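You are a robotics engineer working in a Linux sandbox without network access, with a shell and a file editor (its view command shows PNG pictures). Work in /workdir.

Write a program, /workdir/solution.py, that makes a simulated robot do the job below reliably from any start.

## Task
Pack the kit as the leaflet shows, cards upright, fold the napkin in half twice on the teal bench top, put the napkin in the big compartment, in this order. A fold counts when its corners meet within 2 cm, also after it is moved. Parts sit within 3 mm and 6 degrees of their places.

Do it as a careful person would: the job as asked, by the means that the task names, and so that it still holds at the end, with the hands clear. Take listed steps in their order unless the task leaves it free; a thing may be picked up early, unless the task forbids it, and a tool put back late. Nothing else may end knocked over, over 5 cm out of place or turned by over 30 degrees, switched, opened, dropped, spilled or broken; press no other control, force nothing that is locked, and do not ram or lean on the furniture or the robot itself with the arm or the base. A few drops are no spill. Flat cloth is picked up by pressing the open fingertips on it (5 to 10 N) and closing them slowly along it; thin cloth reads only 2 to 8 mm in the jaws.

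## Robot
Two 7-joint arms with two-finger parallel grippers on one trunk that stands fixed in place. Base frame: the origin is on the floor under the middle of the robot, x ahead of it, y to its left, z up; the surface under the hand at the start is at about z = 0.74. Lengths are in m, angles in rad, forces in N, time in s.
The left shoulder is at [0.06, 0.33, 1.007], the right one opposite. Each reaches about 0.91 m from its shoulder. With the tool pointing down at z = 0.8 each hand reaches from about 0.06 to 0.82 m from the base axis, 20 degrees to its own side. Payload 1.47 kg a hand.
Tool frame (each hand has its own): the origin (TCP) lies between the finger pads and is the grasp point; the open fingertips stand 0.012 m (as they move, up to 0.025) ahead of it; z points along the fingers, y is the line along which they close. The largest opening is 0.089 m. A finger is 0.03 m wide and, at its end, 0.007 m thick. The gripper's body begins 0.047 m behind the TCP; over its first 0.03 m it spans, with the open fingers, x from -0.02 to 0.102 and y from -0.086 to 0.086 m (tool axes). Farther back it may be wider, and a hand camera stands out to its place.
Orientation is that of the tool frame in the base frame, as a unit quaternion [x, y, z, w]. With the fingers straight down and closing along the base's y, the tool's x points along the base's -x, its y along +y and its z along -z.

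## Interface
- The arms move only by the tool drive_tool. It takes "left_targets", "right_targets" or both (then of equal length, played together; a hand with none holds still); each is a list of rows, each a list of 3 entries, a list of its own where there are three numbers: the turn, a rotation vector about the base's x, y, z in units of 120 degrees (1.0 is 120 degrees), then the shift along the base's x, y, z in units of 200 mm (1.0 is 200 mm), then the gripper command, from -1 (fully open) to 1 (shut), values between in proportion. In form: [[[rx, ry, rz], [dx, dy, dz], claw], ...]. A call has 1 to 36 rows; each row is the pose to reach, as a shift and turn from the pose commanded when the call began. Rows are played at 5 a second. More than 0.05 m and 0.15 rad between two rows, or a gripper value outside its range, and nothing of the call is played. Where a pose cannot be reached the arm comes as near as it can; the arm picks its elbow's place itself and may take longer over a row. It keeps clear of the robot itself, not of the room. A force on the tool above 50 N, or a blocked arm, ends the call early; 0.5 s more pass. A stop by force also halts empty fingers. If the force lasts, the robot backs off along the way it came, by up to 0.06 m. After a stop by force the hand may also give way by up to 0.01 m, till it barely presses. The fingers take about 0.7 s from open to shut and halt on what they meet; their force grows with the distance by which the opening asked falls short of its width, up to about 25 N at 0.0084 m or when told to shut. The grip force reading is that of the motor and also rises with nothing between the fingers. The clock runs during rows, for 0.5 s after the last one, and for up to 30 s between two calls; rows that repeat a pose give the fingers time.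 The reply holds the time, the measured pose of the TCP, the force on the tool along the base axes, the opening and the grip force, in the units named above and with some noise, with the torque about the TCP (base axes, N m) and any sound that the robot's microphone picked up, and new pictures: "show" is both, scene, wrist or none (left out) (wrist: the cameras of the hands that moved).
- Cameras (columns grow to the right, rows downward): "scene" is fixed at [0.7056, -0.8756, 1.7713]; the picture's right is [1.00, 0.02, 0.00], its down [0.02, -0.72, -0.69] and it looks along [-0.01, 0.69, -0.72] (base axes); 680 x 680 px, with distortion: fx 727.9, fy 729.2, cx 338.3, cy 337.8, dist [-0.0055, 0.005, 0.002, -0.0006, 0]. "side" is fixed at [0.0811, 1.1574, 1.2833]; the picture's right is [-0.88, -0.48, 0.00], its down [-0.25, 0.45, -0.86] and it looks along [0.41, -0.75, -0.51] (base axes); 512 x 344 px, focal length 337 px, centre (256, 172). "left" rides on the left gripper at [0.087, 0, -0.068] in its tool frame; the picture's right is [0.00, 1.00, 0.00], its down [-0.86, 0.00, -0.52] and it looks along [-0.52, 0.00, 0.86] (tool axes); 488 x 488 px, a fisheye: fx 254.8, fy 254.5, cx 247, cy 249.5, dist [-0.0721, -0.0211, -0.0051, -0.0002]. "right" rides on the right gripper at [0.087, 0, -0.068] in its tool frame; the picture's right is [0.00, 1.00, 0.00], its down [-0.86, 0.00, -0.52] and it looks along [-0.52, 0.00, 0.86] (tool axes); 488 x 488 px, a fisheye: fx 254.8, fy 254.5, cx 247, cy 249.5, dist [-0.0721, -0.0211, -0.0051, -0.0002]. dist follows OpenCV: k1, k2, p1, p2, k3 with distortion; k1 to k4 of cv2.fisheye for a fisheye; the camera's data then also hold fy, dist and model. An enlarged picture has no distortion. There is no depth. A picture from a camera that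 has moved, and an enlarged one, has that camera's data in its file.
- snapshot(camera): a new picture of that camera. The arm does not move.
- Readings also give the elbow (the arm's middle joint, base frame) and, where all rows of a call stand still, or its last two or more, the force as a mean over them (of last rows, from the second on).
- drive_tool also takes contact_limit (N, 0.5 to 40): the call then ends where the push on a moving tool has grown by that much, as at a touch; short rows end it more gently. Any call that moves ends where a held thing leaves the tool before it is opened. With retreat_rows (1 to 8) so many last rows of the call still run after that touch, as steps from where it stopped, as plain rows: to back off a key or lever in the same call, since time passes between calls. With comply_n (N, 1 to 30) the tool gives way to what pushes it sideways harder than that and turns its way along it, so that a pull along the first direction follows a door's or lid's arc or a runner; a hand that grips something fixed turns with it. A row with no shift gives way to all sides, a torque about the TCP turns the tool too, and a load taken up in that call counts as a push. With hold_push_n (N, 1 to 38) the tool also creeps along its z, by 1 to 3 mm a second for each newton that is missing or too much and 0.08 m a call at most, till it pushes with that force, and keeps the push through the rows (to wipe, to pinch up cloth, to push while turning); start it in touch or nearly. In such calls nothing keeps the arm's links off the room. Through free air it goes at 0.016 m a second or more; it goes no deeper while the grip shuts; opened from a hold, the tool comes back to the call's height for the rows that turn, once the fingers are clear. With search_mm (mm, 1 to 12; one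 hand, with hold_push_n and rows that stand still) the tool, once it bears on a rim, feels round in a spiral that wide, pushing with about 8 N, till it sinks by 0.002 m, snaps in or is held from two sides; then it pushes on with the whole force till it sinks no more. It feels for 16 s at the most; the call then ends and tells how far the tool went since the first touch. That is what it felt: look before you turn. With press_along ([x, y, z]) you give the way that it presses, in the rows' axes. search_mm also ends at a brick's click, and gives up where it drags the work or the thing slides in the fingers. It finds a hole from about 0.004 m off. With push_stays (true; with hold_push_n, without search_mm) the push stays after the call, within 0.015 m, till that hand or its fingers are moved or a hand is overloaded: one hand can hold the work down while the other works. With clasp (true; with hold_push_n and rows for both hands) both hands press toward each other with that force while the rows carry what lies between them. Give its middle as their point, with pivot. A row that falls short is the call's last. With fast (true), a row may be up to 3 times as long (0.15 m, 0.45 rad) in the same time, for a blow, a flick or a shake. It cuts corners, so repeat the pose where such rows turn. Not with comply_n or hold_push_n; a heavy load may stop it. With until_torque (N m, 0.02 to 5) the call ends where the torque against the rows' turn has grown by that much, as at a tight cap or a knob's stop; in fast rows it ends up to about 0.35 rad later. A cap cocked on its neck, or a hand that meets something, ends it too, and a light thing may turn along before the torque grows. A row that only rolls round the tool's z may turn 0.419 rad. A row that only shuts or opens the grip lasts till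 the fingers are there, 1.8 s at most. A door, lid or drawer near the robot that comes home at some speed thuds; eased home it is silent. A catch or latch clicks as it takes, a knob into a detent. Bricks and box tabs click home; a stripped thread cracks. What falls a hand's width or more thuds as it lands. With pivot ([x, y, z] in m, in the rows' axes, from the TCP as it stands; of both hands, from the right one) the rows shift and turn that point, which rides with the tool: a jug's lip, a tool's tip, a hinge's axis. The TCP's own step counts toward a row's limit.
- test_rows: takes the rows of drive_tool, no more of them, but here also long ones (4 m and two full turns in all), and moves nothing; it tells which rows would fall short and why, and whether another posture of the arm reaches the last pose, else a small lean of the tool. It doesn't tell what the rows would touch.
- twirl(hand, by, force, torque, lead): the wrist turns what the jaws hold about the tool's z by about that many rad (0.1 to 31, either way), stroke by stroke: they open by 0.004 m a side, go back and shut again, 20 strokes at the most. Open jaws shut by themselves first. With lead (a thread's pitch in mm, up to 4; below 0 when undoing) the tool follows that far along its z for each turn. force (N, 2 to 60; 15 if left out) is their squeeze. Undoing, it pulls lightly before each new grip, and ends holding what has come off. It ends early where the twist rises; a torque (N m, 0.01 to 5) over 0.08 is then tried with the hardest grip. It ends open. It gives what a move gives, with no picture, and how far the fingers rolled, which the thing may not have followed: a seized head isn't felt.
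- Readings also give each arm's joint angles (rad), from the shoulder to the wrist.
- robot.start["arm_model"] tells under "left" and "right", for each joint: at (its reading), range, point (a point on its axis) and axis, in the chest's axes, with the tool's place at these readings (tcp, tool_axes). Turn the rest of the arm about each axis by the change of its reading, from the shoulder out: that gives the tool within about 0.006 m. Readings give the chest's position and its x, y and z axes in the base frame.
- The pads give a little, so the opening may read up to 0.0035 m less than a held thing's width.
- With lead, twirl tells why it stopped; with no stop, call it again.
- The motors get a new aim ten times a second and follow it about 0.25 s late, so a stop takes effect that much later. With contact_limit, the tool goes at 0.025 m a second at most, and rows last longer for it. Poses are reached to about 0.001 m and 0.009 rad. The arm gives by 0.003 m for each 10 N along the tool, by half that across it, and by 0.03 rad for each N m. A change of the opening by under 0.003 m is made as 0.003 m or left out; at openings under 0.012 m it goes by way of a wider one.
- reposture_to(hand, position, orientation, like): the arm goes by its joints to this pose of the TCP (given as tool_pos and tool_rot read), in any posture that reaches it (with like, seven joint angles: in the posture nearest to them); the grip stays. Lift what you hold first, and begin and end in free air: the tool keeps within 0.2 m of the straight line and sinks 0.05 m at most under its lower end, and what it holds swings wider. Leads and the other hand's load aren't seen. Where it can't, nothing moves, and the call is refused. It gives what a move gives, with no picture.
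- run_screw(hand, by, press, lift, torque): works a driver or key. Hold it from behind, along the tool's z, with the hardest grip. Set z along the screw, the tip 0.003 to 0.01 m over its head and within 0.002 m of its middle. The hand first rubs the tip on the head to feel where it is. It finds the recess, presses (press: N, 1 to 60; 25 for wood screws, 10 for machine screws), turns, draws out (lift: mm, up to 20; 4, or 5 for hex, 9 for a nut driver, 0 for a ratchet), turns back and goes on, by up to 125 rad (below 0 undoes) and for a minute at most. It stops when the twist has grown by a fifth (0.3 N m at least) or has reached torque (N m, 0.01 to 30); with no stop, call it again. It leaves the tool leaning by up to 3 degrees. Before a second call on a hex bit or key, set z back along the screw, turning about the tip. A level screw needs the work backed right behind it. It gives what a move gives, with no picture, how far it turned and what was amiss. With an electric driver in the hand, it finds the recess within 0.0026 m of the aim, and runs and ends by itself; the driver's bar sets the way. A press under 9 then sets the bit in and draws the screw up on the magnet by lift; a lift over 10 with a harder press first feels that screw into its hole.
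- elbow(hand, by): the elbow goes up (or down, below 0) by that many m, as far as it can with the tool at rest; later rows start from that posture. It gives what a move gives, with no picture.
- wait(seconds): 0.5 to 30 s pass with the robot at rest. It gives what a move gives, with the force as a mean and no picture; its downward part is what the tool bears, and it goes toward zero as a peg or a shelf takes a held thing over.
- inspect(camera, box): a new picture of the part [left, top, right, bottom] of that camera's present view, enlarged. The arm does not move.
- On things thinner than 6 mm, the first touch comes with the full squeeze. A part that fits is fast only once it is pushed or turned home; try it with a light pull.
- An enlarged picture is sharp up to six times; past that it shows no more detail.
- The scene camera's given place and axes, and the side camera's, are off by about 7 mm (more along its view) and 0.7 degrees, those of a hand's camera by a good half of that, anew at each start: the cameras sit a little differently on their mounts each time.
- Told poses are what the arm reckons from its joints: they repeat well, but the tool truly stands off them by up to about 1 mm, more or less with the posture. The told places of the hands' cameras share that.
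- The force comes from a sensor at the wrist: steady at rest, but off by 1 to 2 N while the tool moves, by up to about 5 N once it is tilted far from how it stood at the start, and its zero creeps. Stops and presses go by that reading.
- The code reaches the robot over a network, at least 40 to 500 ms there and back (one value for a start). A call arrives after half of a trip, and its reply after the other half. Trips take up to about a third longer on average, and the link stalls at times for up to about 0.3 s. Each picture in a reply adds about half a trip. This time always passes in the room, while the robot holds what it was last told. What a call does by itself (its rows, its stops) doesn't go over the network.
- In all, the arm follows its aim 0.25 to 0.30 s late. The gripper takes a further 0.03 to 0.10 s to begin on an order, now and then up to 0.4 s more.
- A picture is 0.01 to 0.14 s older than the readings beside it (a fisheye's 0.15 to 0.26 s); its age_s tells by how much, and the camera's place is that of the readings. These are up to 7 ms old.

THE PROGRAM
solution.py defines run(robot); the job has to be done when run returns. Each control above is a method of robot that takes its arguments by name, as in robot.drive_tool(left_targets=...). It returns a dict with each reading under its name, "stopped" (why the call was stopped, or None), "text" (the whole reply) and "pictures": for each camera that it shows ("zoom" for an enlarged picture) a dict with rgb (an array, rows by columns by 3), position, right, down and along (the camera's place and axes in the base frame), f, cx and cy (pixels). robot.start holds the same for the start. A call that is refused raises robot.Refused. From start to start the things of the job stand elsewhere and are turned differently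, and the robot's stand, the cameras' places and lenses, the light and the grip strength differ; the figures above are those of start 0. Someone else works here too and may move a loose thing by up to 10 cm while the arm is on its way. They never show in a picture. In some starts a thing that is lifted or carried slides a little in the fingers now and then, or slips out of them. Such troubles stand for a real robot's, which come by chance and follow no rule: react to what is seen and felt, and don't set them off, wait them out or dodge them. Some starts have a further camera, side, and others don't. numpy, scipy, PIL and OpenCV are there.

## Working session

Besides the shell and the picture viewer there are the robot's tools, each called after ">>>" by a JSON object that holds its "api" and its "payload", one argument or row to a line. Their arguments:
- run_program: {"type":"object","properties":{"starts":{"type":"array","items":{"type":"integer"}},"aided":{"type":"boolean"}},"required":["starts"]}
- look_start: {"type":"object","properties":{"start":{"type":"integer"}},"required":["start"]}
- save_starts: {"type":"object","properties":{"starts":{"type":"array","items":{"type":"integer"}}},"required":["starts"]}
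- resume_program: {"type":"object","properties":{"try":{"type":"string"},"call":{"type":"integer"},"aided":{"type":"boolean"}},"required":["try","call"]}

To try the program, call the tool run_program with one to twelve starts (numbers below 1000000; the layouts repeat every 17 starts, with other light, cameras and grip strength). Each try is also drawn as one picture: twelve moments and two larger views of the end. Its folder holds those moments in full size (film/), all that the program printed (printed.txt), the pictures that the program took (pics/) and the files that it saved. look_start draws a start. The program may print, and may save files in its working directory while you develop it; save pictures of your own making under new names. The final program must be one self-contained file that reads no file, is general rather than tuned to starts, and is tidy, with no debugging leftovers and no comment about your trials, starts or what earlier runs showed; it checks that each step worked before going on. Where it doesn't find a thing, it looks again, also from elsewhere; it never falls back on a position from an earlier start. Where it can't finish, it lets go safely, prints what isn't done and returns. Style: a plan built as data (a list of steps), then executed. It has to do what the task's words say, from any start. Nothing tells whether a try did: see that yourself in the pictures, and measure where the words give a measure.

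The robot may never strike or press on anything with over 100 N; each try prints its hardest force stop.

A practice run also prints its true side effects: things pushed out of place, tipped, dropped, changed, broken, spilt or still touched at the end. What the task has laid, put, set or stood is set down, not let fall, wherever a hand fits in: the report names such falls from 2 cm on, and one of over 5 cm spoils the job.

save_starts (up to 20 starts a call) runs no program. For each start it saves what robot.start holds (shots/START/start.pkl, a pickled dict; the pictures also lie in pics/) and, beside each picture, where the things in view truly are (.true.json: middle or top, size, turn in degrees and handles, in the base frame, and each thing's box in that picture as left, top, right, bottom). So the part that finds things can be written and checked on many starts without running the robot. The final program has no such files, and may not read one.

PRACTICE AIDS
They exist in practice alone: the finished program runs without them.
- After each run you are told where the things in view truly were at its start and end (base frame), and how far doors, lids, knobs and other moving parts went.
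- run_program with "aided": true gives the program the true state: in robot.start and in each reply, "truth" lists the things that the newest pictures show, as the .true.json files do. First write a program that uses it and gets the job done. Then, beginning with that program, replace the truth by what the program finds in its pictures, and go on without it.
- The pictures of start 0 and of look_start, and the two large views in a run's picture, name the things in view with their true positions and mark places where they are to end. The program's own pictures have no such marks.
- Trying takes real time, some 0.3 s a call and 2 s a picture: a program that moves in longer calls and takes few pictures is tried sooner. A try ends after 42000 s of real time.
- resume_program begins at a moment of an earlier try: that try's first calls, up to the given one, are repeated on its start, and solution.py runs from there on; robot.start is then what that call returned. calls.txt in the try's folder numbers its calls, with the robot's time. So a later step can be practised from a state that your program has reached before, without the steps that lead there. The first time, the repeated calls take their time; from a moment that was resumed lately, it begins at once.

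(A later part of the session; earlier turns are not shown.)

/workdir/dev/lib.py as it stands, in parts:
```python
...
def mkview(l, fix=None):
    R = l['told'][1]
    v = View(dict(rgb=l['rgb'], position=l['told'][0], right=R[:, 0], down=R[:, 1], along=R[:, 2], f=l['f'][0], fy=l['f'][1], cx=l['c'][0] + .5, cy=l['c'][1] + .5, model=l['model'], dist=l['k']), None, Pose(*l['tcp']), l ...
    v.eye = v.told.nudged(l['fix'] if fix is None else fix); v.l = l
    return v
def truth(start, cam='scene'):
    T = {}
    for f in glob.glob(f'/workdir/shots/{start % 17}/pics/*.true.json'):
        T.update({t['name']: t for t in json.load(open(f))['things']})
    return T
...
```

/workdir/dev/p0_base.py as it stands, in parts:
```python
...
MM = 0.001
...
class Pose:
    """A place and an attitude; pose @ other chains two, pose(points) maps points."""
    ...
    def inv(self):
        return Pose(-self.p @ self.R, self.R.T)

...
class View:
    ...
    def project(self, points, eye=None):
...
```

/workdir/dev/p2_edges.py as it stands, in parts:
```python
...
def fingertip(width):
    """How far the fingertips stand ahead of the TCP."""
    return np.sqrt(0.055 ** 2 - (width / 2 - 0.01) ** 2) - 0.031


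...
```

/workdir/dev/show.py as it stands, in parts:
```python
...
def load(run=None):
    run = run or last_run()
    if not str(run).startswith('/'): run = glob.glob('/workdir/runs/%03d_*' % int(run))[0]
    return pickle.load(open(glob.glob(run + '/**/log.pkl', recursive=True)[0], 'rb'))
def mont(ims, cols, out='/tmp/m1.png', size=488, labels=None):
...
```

```bash
cd /workdir; cat dev/p7_napkin.py dev/p8_fold.py; cat dev/cal.py dev/dbg.py dev/show.py dev/lib.py dev/e6.py dev/e8.py dev/mkresume.py
```

```text
# ---------------------------------------------------------------- the napkin

class Cloth:
    """The napkin's outline on the bench."""

    def __init__(self, outline):
        self.outline = outline
        middle, _, angle = cv2.minAreaRect((outline[:, :2] / MM).astype(np.float32))
        self.frame = upright([middle[0] * MM, middle[1] * MM, BENCH], rad(angle))

    def facing(self, angle):
        """Its frame, with x along the side nearest to this heading."""
        return upright(self.frame.p, angle + wrap(self.frame.yaw - angle, np.pi / 2))

    def corners(self, angle):
        """Its corners in that frame's order: back right, front right, front left, back left."""
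        local = self.facing(angle).inv()(self.outline)
        return np.array([self.outline[np.argsort(local @ [x, y, 0])[-2:]].mean(0)
                         for x, y in ((-1, -1), (1, -1), (1, 1), (-1, 1))])

    def sides(self, angle):
        """The lengths of its two sides along the heading, and of the two across it."""
        points = self.corners(angle)
        return norm(points - np.roll(points, -1, 0), axis=1)[[0, 2, 1, 3]].reshape(2, 2)

    def line(self, angle, share, inset):
        """Two points inset from its edges on a line along the heading, at this share of its width from the right."""
        points = self.corners(angle)
        back, front = points[:2] + share * (points[:1:-1] - points[:2])
        frame = upright((back + front) / 2, bearing(front - back))
        x, y, _ = frame.inv()(self.outline).T
        near = (abs(y) < 0.015) & (abs(x) > 0.35 * norm(front - back))
        ends = [np.median(x[near & (x * side > 0)]) if (near & (x * side > 0)).any()
                else side * norm(front - back) / 2 for side in (-1, 1)]
        return frame([[ends[0] + inset, 0, 0], [ends[1] - inset, 0, 0]])


def find_cloth(view, height=0.002):
    """The outline of the red and white check in one picture, or None."""
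    def disc(cells):
        return cv2.getStructuringElement(cv2.MORPH_ELLIPSE, (cells, cells))

    chart = Chart([view], view.eye.p - 0.5, view.eye.p + 0.5, 0.0015)
    (tone, seen), = chart.seen(height)
    plain = seen & (tone[..., 1] > -0.13)
    red = cv2.morphologyEx((plain & (tone[..., 0] > 0.6)).astype(np.uint8), cv2.MORPH_OPEN, disc(3))
    check = cv2.morphologyEx(cv2.morphologyEx(red, cv2.MORPH_CLOSE, disc(25)), cv2.MORPH_OPEN, disc(25))
    if not check.any():
        return None
    white = np.percentile(tone[..., 0][check > 0], 10)
    cloth = (plain & (tone[..., 0] > 0.6 * white)).astype(np.uint8) & cv2.dilate(check, disc(45)) & cv2.dilate(red, disc(33))
    cloth = cv2.morphologyEx(cv2.morphologyEx(cloth, cv2.MORPH_CLOSE, disc(3)), cv2.MORPH_OPEN, np.ones((3, 3)))
    cells = max(cv2.findContours(cloth, cv2.RETR_EXTERNAL, cv2.CHAIN_APPROX_NONE)[0], key=cv2.contourArea)
    return Cloth(chart.grid[cells[:, 0, 1], cells[:, 0, 0]]) if cv2.contourArea(cells) * chart.cell ** 2 > 0.008 else None


INSET = 0.02        # from a cloth's edge to the middle of the fingertips
LEAN = rad(4)       # hands that work back to back lean this much toward each other


def tips_at(point, yaw, tilt, width):
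    """The tool pose that has the fingertips just on this point."""
    pose = tool(point, yaw, tilt)
    return pose + (0.015 * abs(np.sin(tilt)) * UP - fingertip(width) * pose.R[:, 2])


def see_napkin(rig, near, height=0.4):
    """Looks down on the napkin, first over the given point and then round it."""
    hand = rig.left
    rig.right.go(rig.right.rest)
    hand.grip(OPEN)
    spots = [near + np.array(shift) for shift in ([0, 0, 0], [0, 0.15, 0], [-0.15, -0.15, 0], [0.1, 0, 0])]
    for _ in range(7):
        spot = np.clip(spots.pop(0), [0.36, -0.3, BENCH], [0.68, 0.65, BENCH])
        hand.go(overhead(spot, 0, height), hold=3)
        view = hand.look()
        cloth = find_cloth(view)
        if cloth:
            pixels = view.project(cloth.outline)
            if view.inside(pixels, 12).all() and not sample(cv2.dilate(gripper_mask(view), np.ones((9, 9))), pixels).any():
                return cloth
            spots.insert(0, cloth.frame.p)
            height = min(0.48, height + 0.03)
        if not spots:
            break
    raise Trouble('the napkin is not to be seen whole')


def press_and_slide(rig, hands, start, end, force, shift=np.zeros(3)):
    """Presses the fingertips on the cloth and slowly changes the opening, while the hands move by the shift."""
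    shares = np.concatenate([np.zeros(7), np.linspace(0, 1, 2 + int(abs(end - start) / 0.006))[1:], np.ones(4 * (end == 0))])
    claws = [claw_for(start + share * (end - start)) for share in shares]
    stopped = rig.play({hand: [hand.pose + share * shift for share in shares] for hand in hands}, {hand: claws for hand in hands},
                       hold_push_n=force, press_along=[0, 0, -1])
    print('slide', stopped, [(h.name, h.width, float(h.read('contact_force')[2]), float(h.read('finger_force'))) for h in hands])
    probe(rig, 'slid')
    for h in hands: h.look(h.pose(corners([-.02, -.025, .0], [.03, .025, .04])))


def pinch(rig, grips, opening, layers, aside=None, shift=np.zeros(3)):
    """Presses each hand's open fingertips on the cloth and closes them; tells if they caught it.

    A pleat that stands stiffly between the pads lets its inner layers slip, so it is gathered anew a little aside.
    """
    hands, force = list(grips), 7.5 if layers == 1 else 10
    poses = {hand: tips_at(point + (0.003 + 0.0015 * layers) * UP, yaw, tilt, opening) for hand, (point, yaw, tilt) in grips.items()}
    middle = np.mean([pose.p for pose in poses.values()], 0)
    apart = {hand: (pose.p - middle) * max(0, 0.1 / (norm(pose.p - middle) + 1e-9) - 1) for hand, pose in poses.items()}
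    rig.grip(hands, opening)
    rig.go({hand: pose + (0.07 * UP + apart[hand]) for hand, pose in poses.items()})
    rig.move({hand: [pose + 0.02 * UP, pose] for hand, pose in poses.items()}, pace=0.025)
    press_and_slide(rig, hands, opening, 0, force, shift)
    for _ in range(0):
        for hand in hands:
            if hand.width > 0.0035 + 0.001 * layers and hand.read('finger_force') > 12:
                pose = hand.pose
                hand.play([pose + 0.002 * UP] * 2 + [pose + 0.008 * UP] * 2 + [pose + (0.008 * UP + 0.006 * aside)] * 2
                          + [pose + (0.004 * UP + 0.006 * aside)], [claw_for(width) for width in [0.015] * 4 + [0.027] * 3])
                press_and_slide(rig, [hand], 0.027, 0, force)
    return all(hand.width > 0.001 for hand in hands)


def let_go(rig, hands, way, wipe=0.025, opening=0.04):
    """Opens the fingers ahead, wipes the pleat over with the finger behind it, and lifts the hands."""
    steps = [(share * opening, 0.0) for share in (0.3, 0.6, 1, 1)] + [(opening, share) for share in (0.3, 0.6, 1)]
    paths = {hand: [hand.pose + (width / 2 * (way + abs(hand.pose.R[2, 1]) * UP) + share * (wipe * way + 0.008 * UP))
                    for width, share in steps] for hand in hands}
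    rig.play(paths, {hand: [claw_for(width) for width, _ in steps] for hand in hands})
    rig.move({hand: [hand.arm.eased(hand.pose + 0.1 * UP)] for hand in hands})


def pair_frame(rig):
    """A frame between the fingertips of both hands, with x from the right to the left one."""
    right, left = (hand.pose([0, 0, fingertip(0)]) for hand in (rig.right, rig.left))
    return upright((right + left) / 2, bearing(left - right))


def pull_taut(rig):
    """Draws the hands apart till the cloth between them pulls."""
    way = pair_frame(rig).R[:, 0]
    for step in [0.012] + [0.002] * 7:
        rig.move({hand: [hand.arm.eased(hand.pose + step * hand.side * way)] for hand in rig.hands}, hold=2)
        pull = -(rig.left.read('contact_force') - rig.right.read('contact_force')) @ way / 2
        print('taut', round(norm(rig.left.pose.p - rig.right.pose.p), 4), round(pull, 2), rig.left.width, rig.right.width)
        if pull > 1.5:
            break


def hang_and_lay(rig, length, end, way, lift=0.02, run=0.04, taut=False, rolls=(0.0, 0.0)):
    """Lifts the pinched cloth till it hangs, and draws it out flat along the way till the hands are at the end.

    The hands lean along the way by the rolls: by the first while the cloth hangs, by the second at the end.
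    """
    def rolled(frame, angle):
        return Pose(frame.p, turn(angle * np.cross(UP, way)) @ frame.R)

    rig.move({hand: [hand.arm.eased(hand.pose + 0.03 * UP)] for hand in rig.hands}, pace=0.02)
    if taut:
        pull_taut(rig)
    frame = pair_frame(rig)
    grips = {hand: frame.inv() @ hand.pose for hand in rig.hands}
    top = end.p[2] + length + lift
    touch = rolled(end, rolls[0]) + ((length - 0.016) * (UP - way) - run * way)
    begin = touch + (0.02 * UP - 0.02 * way)
    end = rolled(end, rolls[1]) + 0.007 * np.sin(rolls[1]) * UP
    print('hang', rig.carry(grips, between(frame, [frame.at_height(top), begin.at_height(top)], 0.03) + [begin.at_height(top)] * 2))
    probe(rig, 'hang'); rig.left.look(rig.left.pose(corners([-.02, -.03, .0], [.03, .03, .1]))); print([(h.width, float(h.read('finger_force'))) for h in rig.hands])
    stopped = rig.carry(grips, between(begin.at_height(top), [begin, touch, end + (0.016 * UP - 0.02 * way), end], 0.02))
    assert not stopped, stopped
    probe(rig, 'laid')


def wall_line(box):
    """The y of the box's left side at its widest."""
    return box([[-0.18, 0.118, 0], [0.18, 0.118, 0]])[:, 1].max()


def first_grips(rig, cloth):
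    right, left = cloth.line(np.pi / 2, 0.5, INSET)
    yaw = bearing(left - right)
    return {rig.right: (right, yaw, LEAN), rig.left: (left, yaw, 0.0)}


def draw_napkin_near(rig, box, cloth):
    """Slides the napkin toward the robot till the right hand reaches the middle of its edge."""
    if rig.right.arm.spare(tips_at(*first_grips(rig, cloth)[rig.right], 0)) > 0.012:
        return cloth
    point, far = cloth.line(0, 0.5, INSET)
    hand = rig.left
    if pinch(rig, {hand: (point, bearing(far - point), 0.0)}, 0.036, 1):
        end = tips_at([0.32, wall_line(box) + 0.17, BENCH + 0.006], 0.0, 0.0, 0)
        hand.move(hand.pose + 0.005 * UP, end, pace=0.02)
    let_go(rig, [hand], np.zeros(3))
    return see_napkin(rig, hand.pose.p + [0.14, 0, 0])


def fold_first(rig, box, cloth):
    grips = first_grips(rig, cloth)
    across, along = cloth.sides(np.pi / 2)[::-1]
    assert pinch(rig, grips, 0.036, 1)
    strip = upright([0.43, wall_line(box) + 0.14, BENCH + 0.005], rad(30))
    way = -strip.R[:, 1]
    hang_and_lay(rig, across.mean() / 2, strip + across.mean() / 4 * way, way, taut=True, rolls=(rad(22), rad(10)))
    let_go(rig, rig.hands, way)
    return see_napkin(rig, strip.p)


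def back_to_back(rig, right, left):
    yaw = bearing(left - right)
    return {rig.right: (right, yaw + np.pi, -LEAN), rig.left: (left, yaw, -LEAN)}


def fold_second(rig, box, cloth):
    length = cloth.sides(rad(115))[1].mean() / 2
    assert pinch(rig, back_to_back(rig, *cloth.line(rad(115), 0.5 - SHIFT / 2 / length, INSET)), 0.054, 2, cloth.facing(rad(25)).R[:, 0])
    square = upright([0.42, wall_line(box) + 0.135, BENCH + 0.006], rad(105))
    way = square.R[:, 1]
    hang_and_lay(rig, length, square + length / 2 * way, way, rolls=(rad(10), rad(30)))
    let_go(rig, rig.hands, way)
    return see_napkin(rig, square.p, 0.32)


def stow_napkin(rig, box, cloth):
    length, tab, opening = cloth.sides(rad(115))[1].mean(), TAB, OPENING
    pinch(rig, back_to_back(rig, *cloth.line(rad(115), 1 - tab / length, INSET)), opening, 4, cloth.facing(rad(25)).R[:, 0])
    hanging, way = length - tab - opening / 2, -box.R[:, 0]
    end = upright(box(BAY + [length / 2 - hanging + HIGH, 0, 0.008 + HIGH]), box.yaw + np.pi / 2 + rad(3))
    hang_and_lay(rig, hanging + 0.005 - HIGH, end, way, lift=0.08, run=0.01)
    let_go(rig, rig.hands, way, 0.01, 0.06)
SHIFT, TAB, OPENING, HIGH = 0.0, 0.038, 0.056, 0.015
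def calib(h):
    h.go(viewpoint([0.58, 0.15 * h.side, BENCH], -0.3 * h.side, rad(20), 0.45), hold=2); box = find_box(h.look())
    az = h.arm.azimuth(box.p); V = []
    for yaw, tilt, dist, du in ((0, 31, .36, -.04), (-45, 15, .3, -0.05), (45, 15, .3, -0.05), (0, 45, .3, 0.08), (0, 20, .22, -0.02)):
        h.move(viewpoint(box([du, 0, 0.02]), az + rad(yaw), rad(tilt), dist), hold=2); V.append(h.look(box(corners([-.18, -.12, .02], [.18, .12, .03]))))
    h.grip(0.06); v = h.look(h.pose(corners([-.015, -.04, -.01], [.015, .04, .025])))
    h.fix, box, met = solve_mount(V, v, box); print(h.name, h.fix * 1000, met)
    h.go(h.rest); del LOG[-7:]; return box
def shot(rig, cam='scene', tag=None):
    try: r = rig.note(rig.robot.snapshot(camera=cam)); LOG.append(dict(rgb=r['pictures'][cam]['rgb'], tag=tag or cam))
    except rig.robot.Refused: pass
def own(rig, tag):
    if 'truth' in rig.reading and 'napkin' in things(rig.reading):
        t = things(rig.reading)['napkin']; print(tag, (np.array(t['own_corners']) * 1000).round().astype(int).tolist(), t['lies_open'])
def probe(rig, tag):
    if tag == 'hang': shot(rig, 'side', tag)
    own(rig, tag)


# ---- dev only
import pickle
LOG = []
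TAG = ['']
_look = Hand.look
def look(self, *a, **k):
    v = _look(self, *a, **k)
    import sys
    LOG.append(dict(rgb=v.rgb, tag=TAG[0] or sys._getframe(1).f_code.co_name, hand=self.name, told=(v.told.p, v.told.R), tcp=(v.tcp.p, v.tcp.R), f=v.f, c=v.c, model=v.model, k=v.k,
                    width=v.width, fix=self.fix.copy(), truth=self.rig.reading.get('truth'), joints=self.read('joint angles'), meas=(self.pose.p, self.pose.R), clock=self.rig.reading.get('clock')))
    return v
Hand.look = look
def dump(): pickle.dump(LOG, open('log.pkl', 'wb'))
def things(r): return {t['name']: t for t in (r['truth']['things'] if isinstance(r['truth'], dict) else r['truth'])}
np.set_printoptions(precision=4, suppress=True, linewidth=160)
import sys, pickle, glob, cv2, numpy as np
def last_run(k=-1): return sorted(glob.glob('/workdir/runs/*'))[k]
def load(run=None):
    run = run or last_run()
    if not str(run).startswith('/'): run = glob.glob('/workdir/runs/%03d_*' % int(run))[0]
    return pickle.load(open(glob.glob(run + '/**/log.pkl', recursive=True)[0], 'rb'))
def mont(ims, cols, out='/tmp/m1.png', size=488, labels=None):
    rows = (len(ims) + cols - 1) // cols
    M = np.zeros((rows * size, cols * size, 3), np.uint8)
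    for k, i in enumerate(ims):
        if i.ndim == 2: i = np.dstack([i] * 3)
        s = size / max(i.shape[:2]); i = cv2.resize(np.ascontiguousarray(i.astype(np.uint8)), None, fx=s, fy=s, interpolation=cv2.INTER_AREA if s < 1 else cv2.INTER_CUBIC)[:size, :size].copy()
        if labels: cv2.putText(i, str(labels[k]), (4, 16), 0, 0.55, (255, 0, 255), 2)
        M[k // cols * size:k // cols * size + i.shape[0], k % cols * size:k % cols * size + i.shape[1]] = i
    cv2.imwrite(out, M[..., ::-1])
if __name__ == '__main__':
    L = load(sys.argv[1] if len(sys.argv) > 1 and sys.argv[1] != '-' else None)
    idx = eval(sys.argv[2]) if len(sys.argv) > 2 else range(len(L))
    idx = [i for i in idx if i < len(L)]
    cols = int(sys.argv[3]) if len(sys.argv) > 3 else 4
    size = int(sys.argv[4]) if len(sys.argv) > 4 else 488
    mont([L[i]['rgb'] for i in idx], cols, size=size, labels=[f"{i} {L[i]['tag']}" for i in idx])
import sys, glob, pickle, time, json
sys.path.insert(0, '/workdir/dev')
from show import *
for _f in sorted(glob.glob('/workdir/dev/p[0-9]_*.py')): exec(compile(open(_f).read(), _f, 'exec'))
np.set_printoptions(precision=2, suppress=True, linewidth=170)
def mkview(l, fix=None):
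    R = l['told'][1]
    v = View(dict(rgb=l['rgb'], position=l['told'][0], right=R[:, 0], down=R[:, 1], along=R[:, 2], f=l['f'][0], fy=l['f'][1], cx=l['c'][0] + .5, cy=l['c'][1] + .5, model=l['model'], dist=l['k']), None, Pose(*l['tcp']), l['width'])
    v.eye = v.told.nudged(l['fix'] if fix is None else fix); v.l = l
    return v
def truth(start, cam='scene'):
    T = {}
    for f in glob.glob(f'/workdir/shots/{start % 17}/pics/*.true.json'):
        T.update({t['name']: t for t in json.load(open(f))['things']})
    return T
def tbox(T): return upright([*T['gift box']['centre'][:2], BENCH], rad(T['gift box']['yaw'] + 90))
def draw(view, rows, eye, mask=None, reach=0.001, k=2):
    im = cv2.resize(view.rgb, None, fx=k, fy=k, interpolation=cv2.INTER_CUBIC)
    mask = np.zeros(view.rgb.shape[:2], np.uint8) if mask is None else mask
    m = cv2.resize(mask, None, fx=k, fy=k); im[(m > 0) & (cv2.erode(m, np.ones((3, 3))) == 0)] = (0, 255, 255)
    P, px, n, w, sc = trace(view, rows, eye, mask, reach)
    for p in view.project(P, eye): cv2.circle(im, tuple(np.round((p + .5) * k - .5).astype(int)), 2, (0, 255, 0), -1)
    for p in px[w > 0.2]: cv2.circle(im, tuple(np.round((p + .5) * k - .5).astype(int)), 1, (255, 0, 0), -1)
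    return im
def run(robot):
    rig = Rig(robot); L, R = rig.left, rig.right
    for k in rig.hands: k.reposture(k.rest)
    box = calib(L)
    try:
        cloth = see_napkin(rig, box([0, 0.36, 0]))
        for step in (draw_napkin_near, fold_first, fold_second, stow_napkin):
            cloth = step(rig, box, cloth); own(rig, step.__name__)
            if cloth: print((cloth.sides(0) * 1000).round().ravel(), rig.reading['clock'])
        R.go(R.rest); L.go(overhead(box(BAY), -0.4, 0.3), hold=3); L.look(); own(rig, 'end')
    finally: dump()
def run(robot):
    rig = resumed(robot); L, R = rig.left, rig.right; L.fix = np.array([-0.0582, 0.8308, -4.7095, 3.5468, -2.5983, 0.7815]) / 1000
    box = upright([0.646, 0.064, BENCH], rad(1))
    try:
        cloth = find_cloth(L.look())
        for step in (fold_second, stow_napkin):
            cloth = step(rig, box, cloth); own(rig, step.__name__)
            if cloth: print((cloth.sides(0) * 1000).round().ravel(), rig.reading['clock'])
        R.go(R.rest); L.go(overhead(box(BAY), -0.4, 0.3), hold=3); L.look(); own(rig, 'end')
    finally: dump()
# writes dev/res.py: what a resumed dev run needs from the start reply (arm model, camera data)
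import sys, pickle, numpy as np
s = pickle.load(open(f'/workdir/shots/{sys.argv[1]}/start.pkl', 'rb'))
def plain(x):
    if isinstance(x, dict): return {k: plain(v) for k, v in x.items() if k not in ('rgb', 'text')}
    return x.tolist() if isinstance(x, np.ndarray) else x
s = plain(s); s['pictures'] = {k: dict(s['pictures'][k], rgb=None) for k in ('left', 'right')}
open('/workdir/dev/res.py', 'w').write(f'''
START0 = {s!r}
def resumed(robot):
    now = dict(robot.start); robot.start = START0; rig = Rig(robot); rig.note(now)
    for h in rig.hands:
        h.lens.rgb = np.zeros((488, 488, 3), np.uint8); h.claw = claw_for(h.width) if h.width > 0.012 else 1.0
    return rig
''')
```

```bash
cd /workdir; python3 - <<'E'
import sys; sys.path.insert(0,'dev')
from lib import *
L=load('/workdir/runs/006_start0')
print([(i,l['tag'],l['hand'],l['rgb'].shape[0]) for i,l in enumerate(L)])
T=truth(0)
for k,t in T.items(): print(k, {a:b for a,b in t.items() if a not in('name','box')})
E
python3 dev/show.py /workdir/runs/006_start0 "range(7,13)" 3 488
```

```text
[(0, 'first', 'right', 488), (1, 'cal', 'right', 488), (2, 'cal', 'right', 488), (3, 'cal', 'right', 488), (4, 'cal', 'right', 488), (5, 'cal', 'right', 488), (6, 'fing', 'right', 488), (7, 'jars', 'right', 488), (8, 'jars', 'right', 488), (9, 'jars', 'right', 488), (10, 'first', 'left', 488), (11, 'cal', 'left', 488), (12, 'cal', 'left', 488), (13, 'cal', 'left', 488), (14, 'cal', 'left', 488), (15, 'cal', 'left', 488), (16, 'fing', 'left', 488), (17, 'napkin', 'left', 488), (18, 'leaflet', 'left', 488)]
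gift box {'centre': [0.646, 0.064, 0.758], 'size': [0.236, 0.36, 0.036], 'yaw': -89.0, 'tilt': 0, 'foot_top_z': [0.74, 0.776]}
dill seed jar {'centre': [0.852, -0.324, 0.773], 'size': [0.03, 0.03, 0.066], 'yaw': 113.0, 'tilt': 0, 'foot_top_z': [0.74, 0.806]}
mustard seed jar {'centre': [0.646, -0.213, 0.773], 'size': [0.03, 0.03, 0.066], 'yaw': -30.0, 'tilt': 0, 'foot_top_z': [0.74, 0.806]}
chilli flake jar {'centre': [0.744, -0.319, 0.773], 'size': [0.03, 0.03, 0.066], 'yaw': -59.0, 'tilt': 0, 'foot_top_z': [0.74, 0.806]}
peppercorn jar {'centre': [0.513, -0.295, 0.773], 'size': [0.03, 0.03, 0.066], 'yaw': 111.0, 'tilt': 0, 'foot_top_z': [0.74, 0.806]}
garlic bulb {'centre': [0.748, -0.182, 0.766], 'size': [0.04, 0.038, 0.052], 'yaw': 120.0, 'tilt': 0, 'foot_top_z': [0.74, 0.792]}
salt pot {'centre': [0.579, -0.267, 0.769], 'size': [0.04, 0.04, 0.058], 'yaw': -10.0, 'tilt': 0, 'foot_top_z': [0.74, 0.798]}
vinegar bottle {'centre': [0.74, -0.253, 0.793], 'size': [0.036, 0.036, 0.107], 'yaw': 151.0, 'tilt': 0, 'foot_top_z': [0.74, 0.847]}
wooden tamper {'centre': [0.379, -0.115, 0.785], 'size': [0.033, 0.033, 0.09], 'yaw': -33.0, 'tilt': 0, 'foot_top_z': [0.74, 0.83]}
box divider {'centre': [0.63, -0.123, 0.767], 'size': [0.218, 0.006, 0.046], 'yaw': 0.0, 'tilt': 0, 'foot_top_z': [0.744, 0.79]}
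gift card {'centre': [0.8, -0.122, 0.773], 'size': [0.09, 0.003, 0.058], 'yaw': 0.0, 'tilt': 1, 'foot_top_z': [0.744, 0.802]}
kit price ticket {'centre': [0.899, -0.119, 0.769], 'size': [0.048, 0.004, 0.05], 'yaw': -76.0, 'tilt': 0, 'foot_top_z': [0.744, 0.794]}
napkin {'centre': [0.617, 0.405, 0.742], 'corners': [[0.417, 0.49, 0.741], [0.532, 0.207, 0.741], [0.819, 0.317, 0.741], [0.699, 0.609, 0.741]], 'top_z': 0.762, 'own_corners': [[0.417, 0.49, 0.741], [0.532, 0.207, 0.741], [0.819, 0.317, 0.741], [0.699, 0.609, 0.741]], 'lies_open': 0.93}
teal bench top {'top': [0.663, 0.19, 0.74], 'size': [1.18, 0.84], 'yaw': -90.0}
big compartment {'top': [0.59, 0.063, 0.746], 'size': [0.216, 0.204], 'yaw': -89.0}
cup tread {'centre': [0.538, -0.71, 0.746], 'size': [0.276, 0.054, 0.013], 'yaw': -90.0, 'tilt': 0, 'foot_top_z': [0.74, 0.753]}
```

View /workdir/start0/pics/000_scene.png

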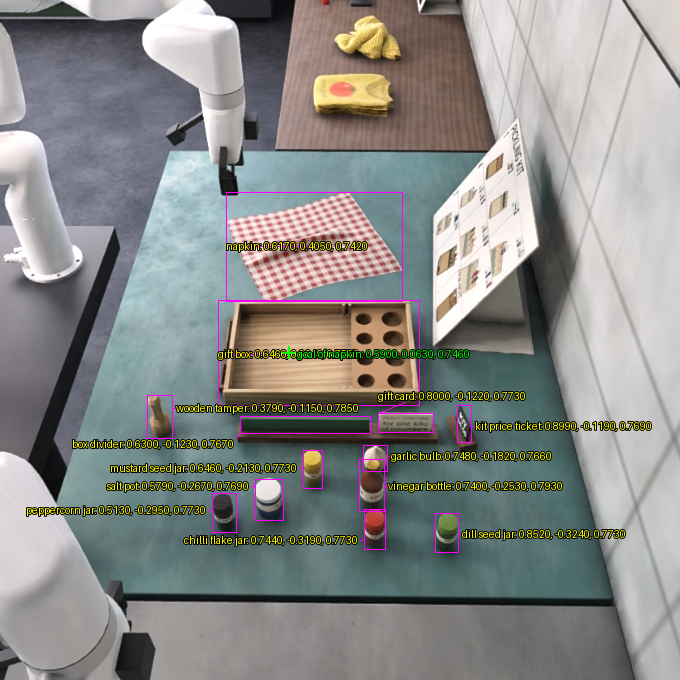

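View /tmp/m1.png

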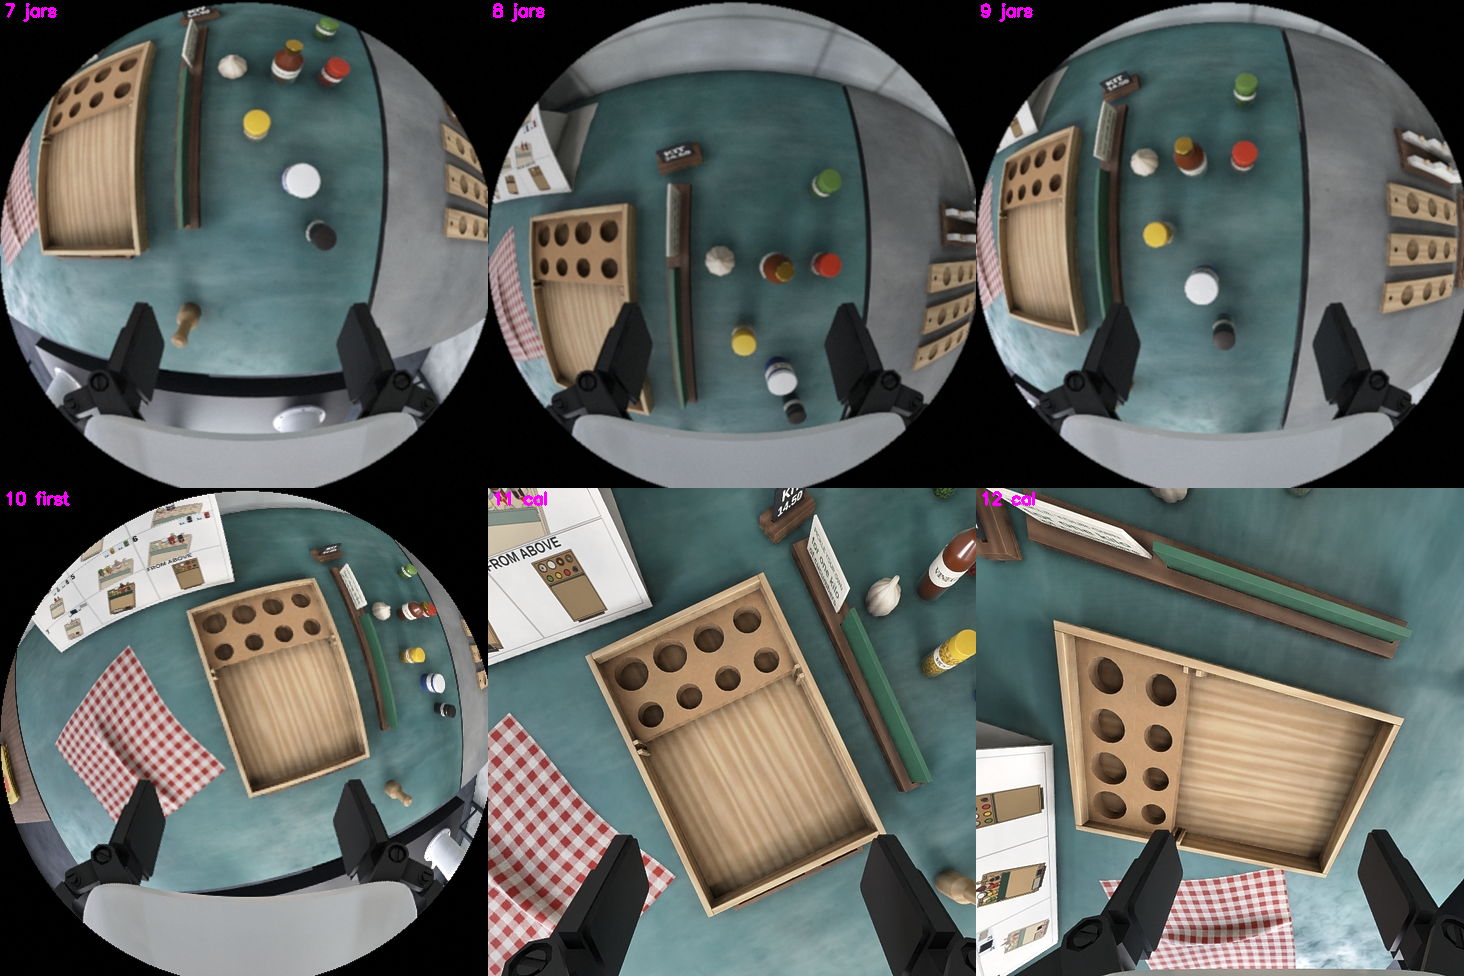

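```bash
cd /workdir; python3 - <<'E'
import sys; sys.path.insert(0,'dev')
from lib import *
names=['gift box','box divider','gift card','kit price ticket','garlic bulb','salt pot','vinegar bottle','wooden tamper','dill seed jar','mustard seed jar','chilli flake jar','peppercorn jar']
for s in range(17):
    T=truth(s)
    print(s,' '.join(f"{n.split()[-2][:3] if n in('gift box',) else n[:3]}({T[n]['centre'][0]:.2f},{T[n]['centre'][1]:.2f}" + (f",{T[n]['yaw']:.0f})" if n in names[:4] else ')') if n in T else n[:3]+'?' for n in names), [k for k in T if k not in names+['napkin','teal bench top','big compartment']])
E
cat dev/e_calib.py | head -40
```

```text
0 gif(0.65,0.06,-89) box(0.63,-0.12,0) gif(0.80,-0.12,0) kit(0.90,-0.12,-76) gar(0.75,-0.18) sal(0.58,-0.27) vin(0.74,-0.25) woo(0.38,-0.12) dil(0.85,-0.32) mus(0.65,-0.21) chi(0.74,-0.32) pep(0.51,-0.29) ['cup tread']
1 gif(0.61,-0.00,-91) box(0.64,-0.15,0) gif(0.81,-0.15,0) kit(0.71,-0.23,-117) gar(0.42,-0.36) sal(0.55,-0.33) vin(0.66,-0.31) woo(0.76,-0.34) dil(0.83,-0.34) mus(0.33,-0.17) chi(0.61,-0.23) pep(0.51,-0.24) ['cup tread']
2 gif(0.57,0.05,-92) box(0.59,-0.11,-1) gif(0.77,-0.11,-1) kit(0.79,-0.25,-89) gar(0.38,-0.13) sal(0.54,-0.16) vin(0.88,-0.17) woo(0.70,-0.19) dil(0.30,-0.13) mus(0.62,-0.24) chi(0.61,-0.33) pep(0.56,-0.25) ['cup tread']
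3 gif(0.51,-0.08,-89) box(0.63,-0.26,1) gif(0.80,-0.26,1) kit(0.76,-0.34,-105) gar(0.69,-0.36) sal(0.44,-0.49) vin(0.58,-0.50) woo(0.91,-0.32) dil(0.60,-0.33) mus(0.76,-0.48) chi(0.60,-0.38) pep(0.46,-0.28) ['divider rack']
4 gif(0.63,-0.16,-90) box(0.58,-0.32,1) gif(0.75,-0.32,1) kit(0.82,-0.39,-72) gar(0.42,-0.43) sal(0.70,-0.44) vin(0.66,-0.55) woo(0.49,-0.56) dil(0.60,-0.43) mus(0.30,-0.29) chi(0.92,-0.21) pep(0.40,-0.32) ['divider rack']
5 gif(0.57,-0.04,-84) box(0.57,-0.21,2) gif(0.74,-0.21,2) kit(0.82,-0.29,-69) gar(0.61,-0.29) sal(0.71,-0.36) vin(0.51,-0.37) woo(0.53,-0.30) dil(0.41,-0.26) mus(0.47,-0.29) chi(0.88,-0.32) pep(0.68,-0.43) ['divider rack']
6 gif(0.58,-0.06,-88) box(0.58,-0.22,0) gif(0.75,-0.22,0) kit(0.84,-0.30,-97) gar(0.72,-0.38) sal(0.29,-0.30) vin(0.54,-0.35) woo(0.34,-0.14) dil(0.41,-0.35) mus(0.56,-0.28) chi(0.85,-0.20) pep(0.64,-0.35) ['divider rack']
7 gif(0.61,-0.04,-93) box(0.63,-0.21,-4) gif(0.80,-0.22,-4) kit(0.74,-0.36,-92) gar(0.34,-0.37) sal(0.73,-0.45) vin(0.68,-0.28) woo(0.84,-0.34) dil(0.42,-0.27) mus(0.62,-0.28) chi(0.57,-0.39) pep(0.34,-0.27) ['cup tread']
8 gif(0.64,-0.07,-89) box(0.52,-0.26,-5) gif(0.69,-0.28,-5) kit(0.74,-0.41,-68) gar(0.85,-0.43) sal(0.87,-0.32) vin(0.40,-0.35) woo(0.45,-0.47) dil(0.59,-0.34) mus(0.69,-0.34) chi(0.52,-0.43) pep(0.58,-0.51) ['divider rack']
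9 gif(0.63,-0.05,-91) box(0.57,-0.21,0) gif(0.74,-0.21,0) kit(0.86,-0.31,-97) gar(0.69,-0.45) sal(0.57,-0.31) vin(0.81,-0.40) woo(0.67,-0.35) dil(0.62,-0.40) mus(0.48,-0.33) chi(0.69,-0.27) pep(0.51,-0.44) ['cup tread']
10 gif(0.58,-0.03,-92) box(0.58,-0.21,2) gif(0.75,-0.20,2) kit(0.70,-0.38,-73) gar(0.37,-0.39) sal(0.94,-0.29) vin(0.52,-0.31) woo(0.59,-0.40) dil(0.40,-0.30) mus(0.86,-0.26) chi(0.62,-0.32) pep(0.50,-0.46) ['divider rack']
11 gif(0.58,-0.14,-85) box(0.55,-0.34,-1) gif(0.72,-0.34,-1) kit(0.85,-0.43,-71) gar(0.70,-0.41) sal(0.51,-0.44) vin(0.36,-0.49) woo(0.35,-0.38) dil(0.68,-0.53) mus(0.64,-0.42) chi(0.87,-0.34) pep(0.53,-0.51) ['divider rack']
12 gif(0.63,-0.05,-89) box(0.57,-0.21,0) gif(0.74,-0.21,0) kit(0.84,-0.30,-64) gar(0.70,-0.31) sal(0.54,-0.29) vin(0.38,-0.09) woo(0.67,-0.37) dil(0.81,-0.43) mus(0.91,-0.22) chi(0.33,-0.27) pep(0.47,-0.32) ['divider rack']
13 gif(0.54,-0.04,-94) box(0.55,-0.24,6) gif(0.71,-0.22,6) kit(0.67,-0.35,-52) gar(0.43,-0.34) sal(0.34,-0.28) vin(0.59,-0.41) woo(0.75,-0.41) dil(0.85,-0.42) mus(0.86,-0.28) chi(0.42,-0.45) pep(0.65,-0.43) ['cup tread']
14 gif(0.60,-0.06,-92) box(0.57,-0.21,0) gif(0.74,-0.21,0) kit(0.86,-0.21,-95) gar(0.63,-0.38) sal(0.63,-0.30) vin(0.80,-0.40) woo(0.38,-0.35) dil(0.57,-0.39) mus(0.35,-0.26) chi(0.72,-0.36) pep(0.46,-0.27) ['divider rack']
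15 gif(0.62,-0.06,-90) box(0.54,-0.21,-1) gif(0.71,-0.21,-1) kit(0.73,-0.38,-96) gar(0.55,-0.31) sal(0.64,-0.28) vin(0.53,-0.43) woo(0.32,-0.29) dil(0.90,-0.14) mus(0.37,-0.21) chi(0.46,-0.33) pep(0.67,-0.36) ['divider rack']
16 gif(0.62,-0.13,-94) box(0.53,-0.31,1) gif(0.70,-0.30,1) kit(0.74,-0.40,-82) gar(0.68,-0.39) sal(0.31,-0.37) vin(0.82,-0.32) woo(0.64,-0.47) dil(0.44,-0.39) mus(0.48,-0.54) chi(0.85,-0.41) pep(0.49,-0.45) ['cup tread']
def calib(h):
    h.move(viewpoint([0.58, 0.15 * h.side, BENCH], -0.3 * h.side, rad(20), 0.45), hold=2); box = find_box(h.look())
    az = h.arm.azimuth(box.p); V = []
    for yaw, tilt, dist, du in ((0, 31, .36, -.04), (-50, 5, .3, -0.05), (50, 5, .3, -0.05), (0, 45, .3, 0.08), (0, 20, .22, -0.02)):
        h.move(viewpoint(box([du, 0, 0.02]), az + rad(yaw), rad(tilt), dist), hold=2); V.append(h.look(box(corners([-.18, -.12, .02], [.18, .12, .03]))))
    h.grip(0.06); v = h.look(h.pose(corners([-.015, -.04, -.01], [.015, .04, .025])))
    h.fix, box, met = solve_mount(V, v, box); print(h.name, h.fix * 1000, met)
    h.move(h.rest); return box
def run(robot):
    rig = Rig(robot); T = things(robot.start); R, Lh = rig.right, rig.left
    for h in rig.hands: h.reposture(h.rest)
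    calib(R); calib(Lh)
    Lh.move(tool([0.5, 0.25, 1.0], -np.pi / 2, rad(45))); Lh.move(tool([0.5, 0.2, 0.96], -np.pi / 2, rad(100)))
    for n, z, w in (('dill seed jar', .06, .03), ('garlic bulb', .036, .04), ('salt pot', .055, .04), ('vinegar bottle', .108, .018), ('wooden tamper', .085, .02)):
        c = np.array([*T[n]['centre'][:2], BENCH + z]); tilt = rad(30 if c[0] > .8 else 0); g = tool(c, R.arm.azimuth(c), tilt)
        R.move(g.at_height(0.93)); R.grip(w + 0.025); R.move(g + [0, 0, 0.07], hold=2)
        TAG[0] = 'pre ' + n; R.look(upright([*c[:2], BENCH])(corners([-.02, -.02, 0], [.02, .02, z])))
        R.move(g, pace=0.02); print(n, (R.pose.p - g.p) * 1000, end=' '); R.move(g); print((R.pose.p - g.p) * 1000, end=' ')
        R.grip(0); print(R.width, R.read('finger_force'), R.read('contact_force'))
        pts = g.inv()(upright([*c[:2], BENCH])(corners([-.02, -.02, 0], [.02, .02, z])))
        TAG[0] = 'grip ' + n; R.look(R.pose(pts))
        R.move(g.at_height(0.97), tool([0.5, 0.0, 0.93 + z / 2], np.pi / 2, tilt), hold=2)
        TAG[0] = 'held ' + n; R.look(R.pose(pts))
        TAG[0] = 'side ' + n; Lh.look(R.pose(pts)); LOG[-1]['other'] = (R.pose.p, R.pose.R); LOG[-1]['z'] = z; LOG[-1]['tilt'] = tilt
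        R.move(g.at_height(0.97), g + [0, 0, 0.01]); print(R.move(g + [0, 0, -0.004], contact_limit=3), (R.pose.p - g.p) * 1000, R.read('contact_force'))
        R.grip(w + 0.025); R.move(g.at_height(0.95))
    g = R.pose
    for d in ([.0003, 0, 0], [0, .0003, 0], [0, -.0006, 0], [-.0002, 0, .0005], [0.01, 0, 0], [-0.01, 0, 0]):
        a = R.pose; R.move(a + d); b = R.pose; robot_r = rig.note(robot.wait(seconds=1)); print(np.array(d) * 1000, (b.p - a.p) * 1000, (R.pose.p - a.p) * 1000)
    dump()
```

```bash
cd /workdir; python3 dev/show.py 7 "[14,15,16,17,18,19,20,21,26,27,28,29]" 4 400; python3 - <<'E'
import sys; sys.path.insert(0,'dev')
from lib import *
L=load(7); print([(i,l['tag']) for i,l in enumerate(L)][14:])
E
```

```text
[(14, 'pre dill seed jar'), (15, 'grip dill seed jar'), (16, 'held dill seed jar'), (17, 'side dill seed jar'), (18, 'pre garlic bulb'), (19, 'grip garlic bulb'), (20, 'held garlic bulb'), (21, 'side garlic bulb'), (22, 'pre salt pot'), (23, 'grip salt pot'), (24, 'held salt pot'), (25, 'side salt pot'), (26, 'pre vinegar bottle'), (27, 'grip vinegar bottle'), (28, 'held vinegar bottle'), (29, 'side vinegar bottle'), (30, 'pre wooden tamper'), (31, 'grip wooden tamper'), (32, 'held wooden tamper'), (33, 'side wooden tamper')]
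```

View /tmp/m1.png

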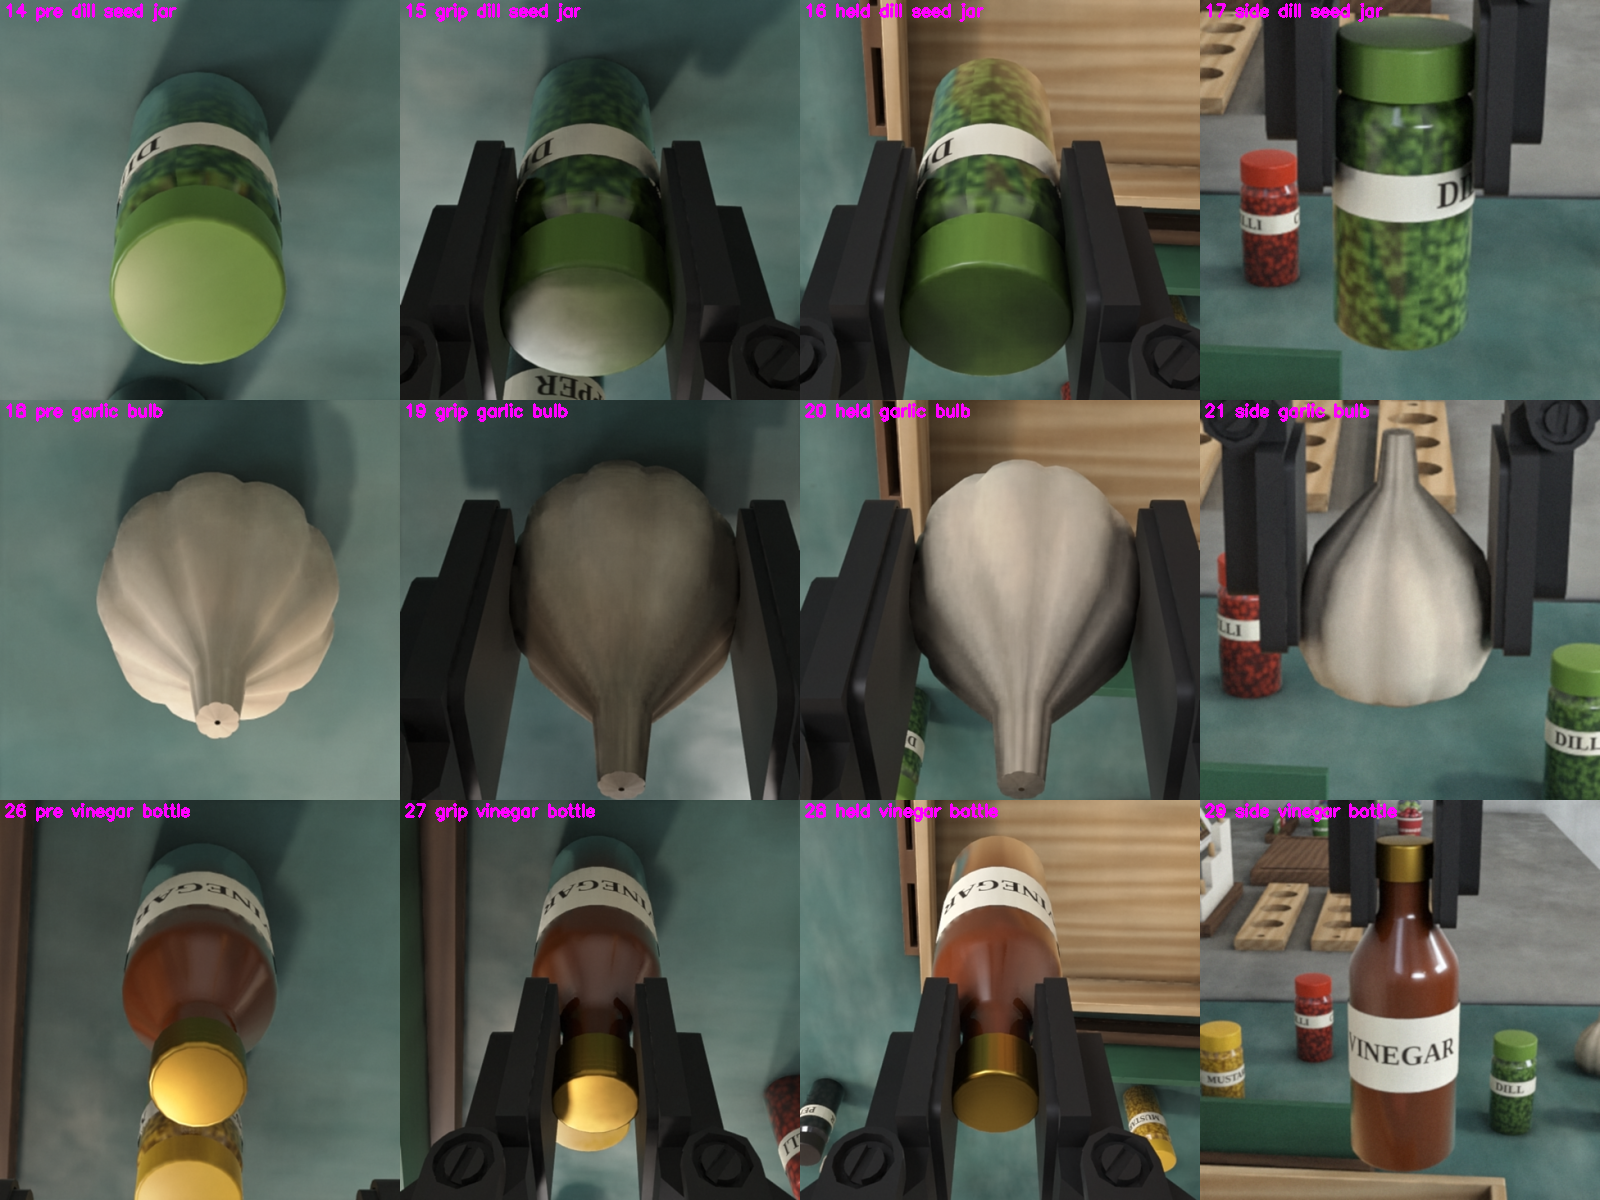

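```bash
cd /workdir; cat > /tmp/a.py <<'E'
import sys; sys.path.insert(0,'dev')
from lib import *
L=load(7)
ims=[]
for i in (21,25,29,33):
    v=mkview(L[i]); R=Pose(*L[i]['other']); w=L[i-1]['width']; tip=fingertip(w); half=w/2
    im=cv2.resize(v.rgb,None,fx=2,fy=2)
    for x in (0.015,-0.015):
      for back in (0,10,20,30,40,50):
        for out in (0,7,14,21):
            p=v.project(R([x,half+out*MM,tip-back*MM]))*2+.5
            cv2.circle(im,tuple(p.round().astype(int)),3,(0,255,0) if x>0 else (255,0,0),-1)
    print(w, R.inv()(v.eye.p))
    ims.append(im)
mont(ims,2,size=700)
E
python3 /tmp/a.py
```

```text
0.0376 [ 0.27 -0.   -0.08]
0.04 [ 0.27  0.   -0.07]
0.0184 [ 0.27 -0.   -0.05]
0.0216 [ 0.27 -0.    0.09]
```

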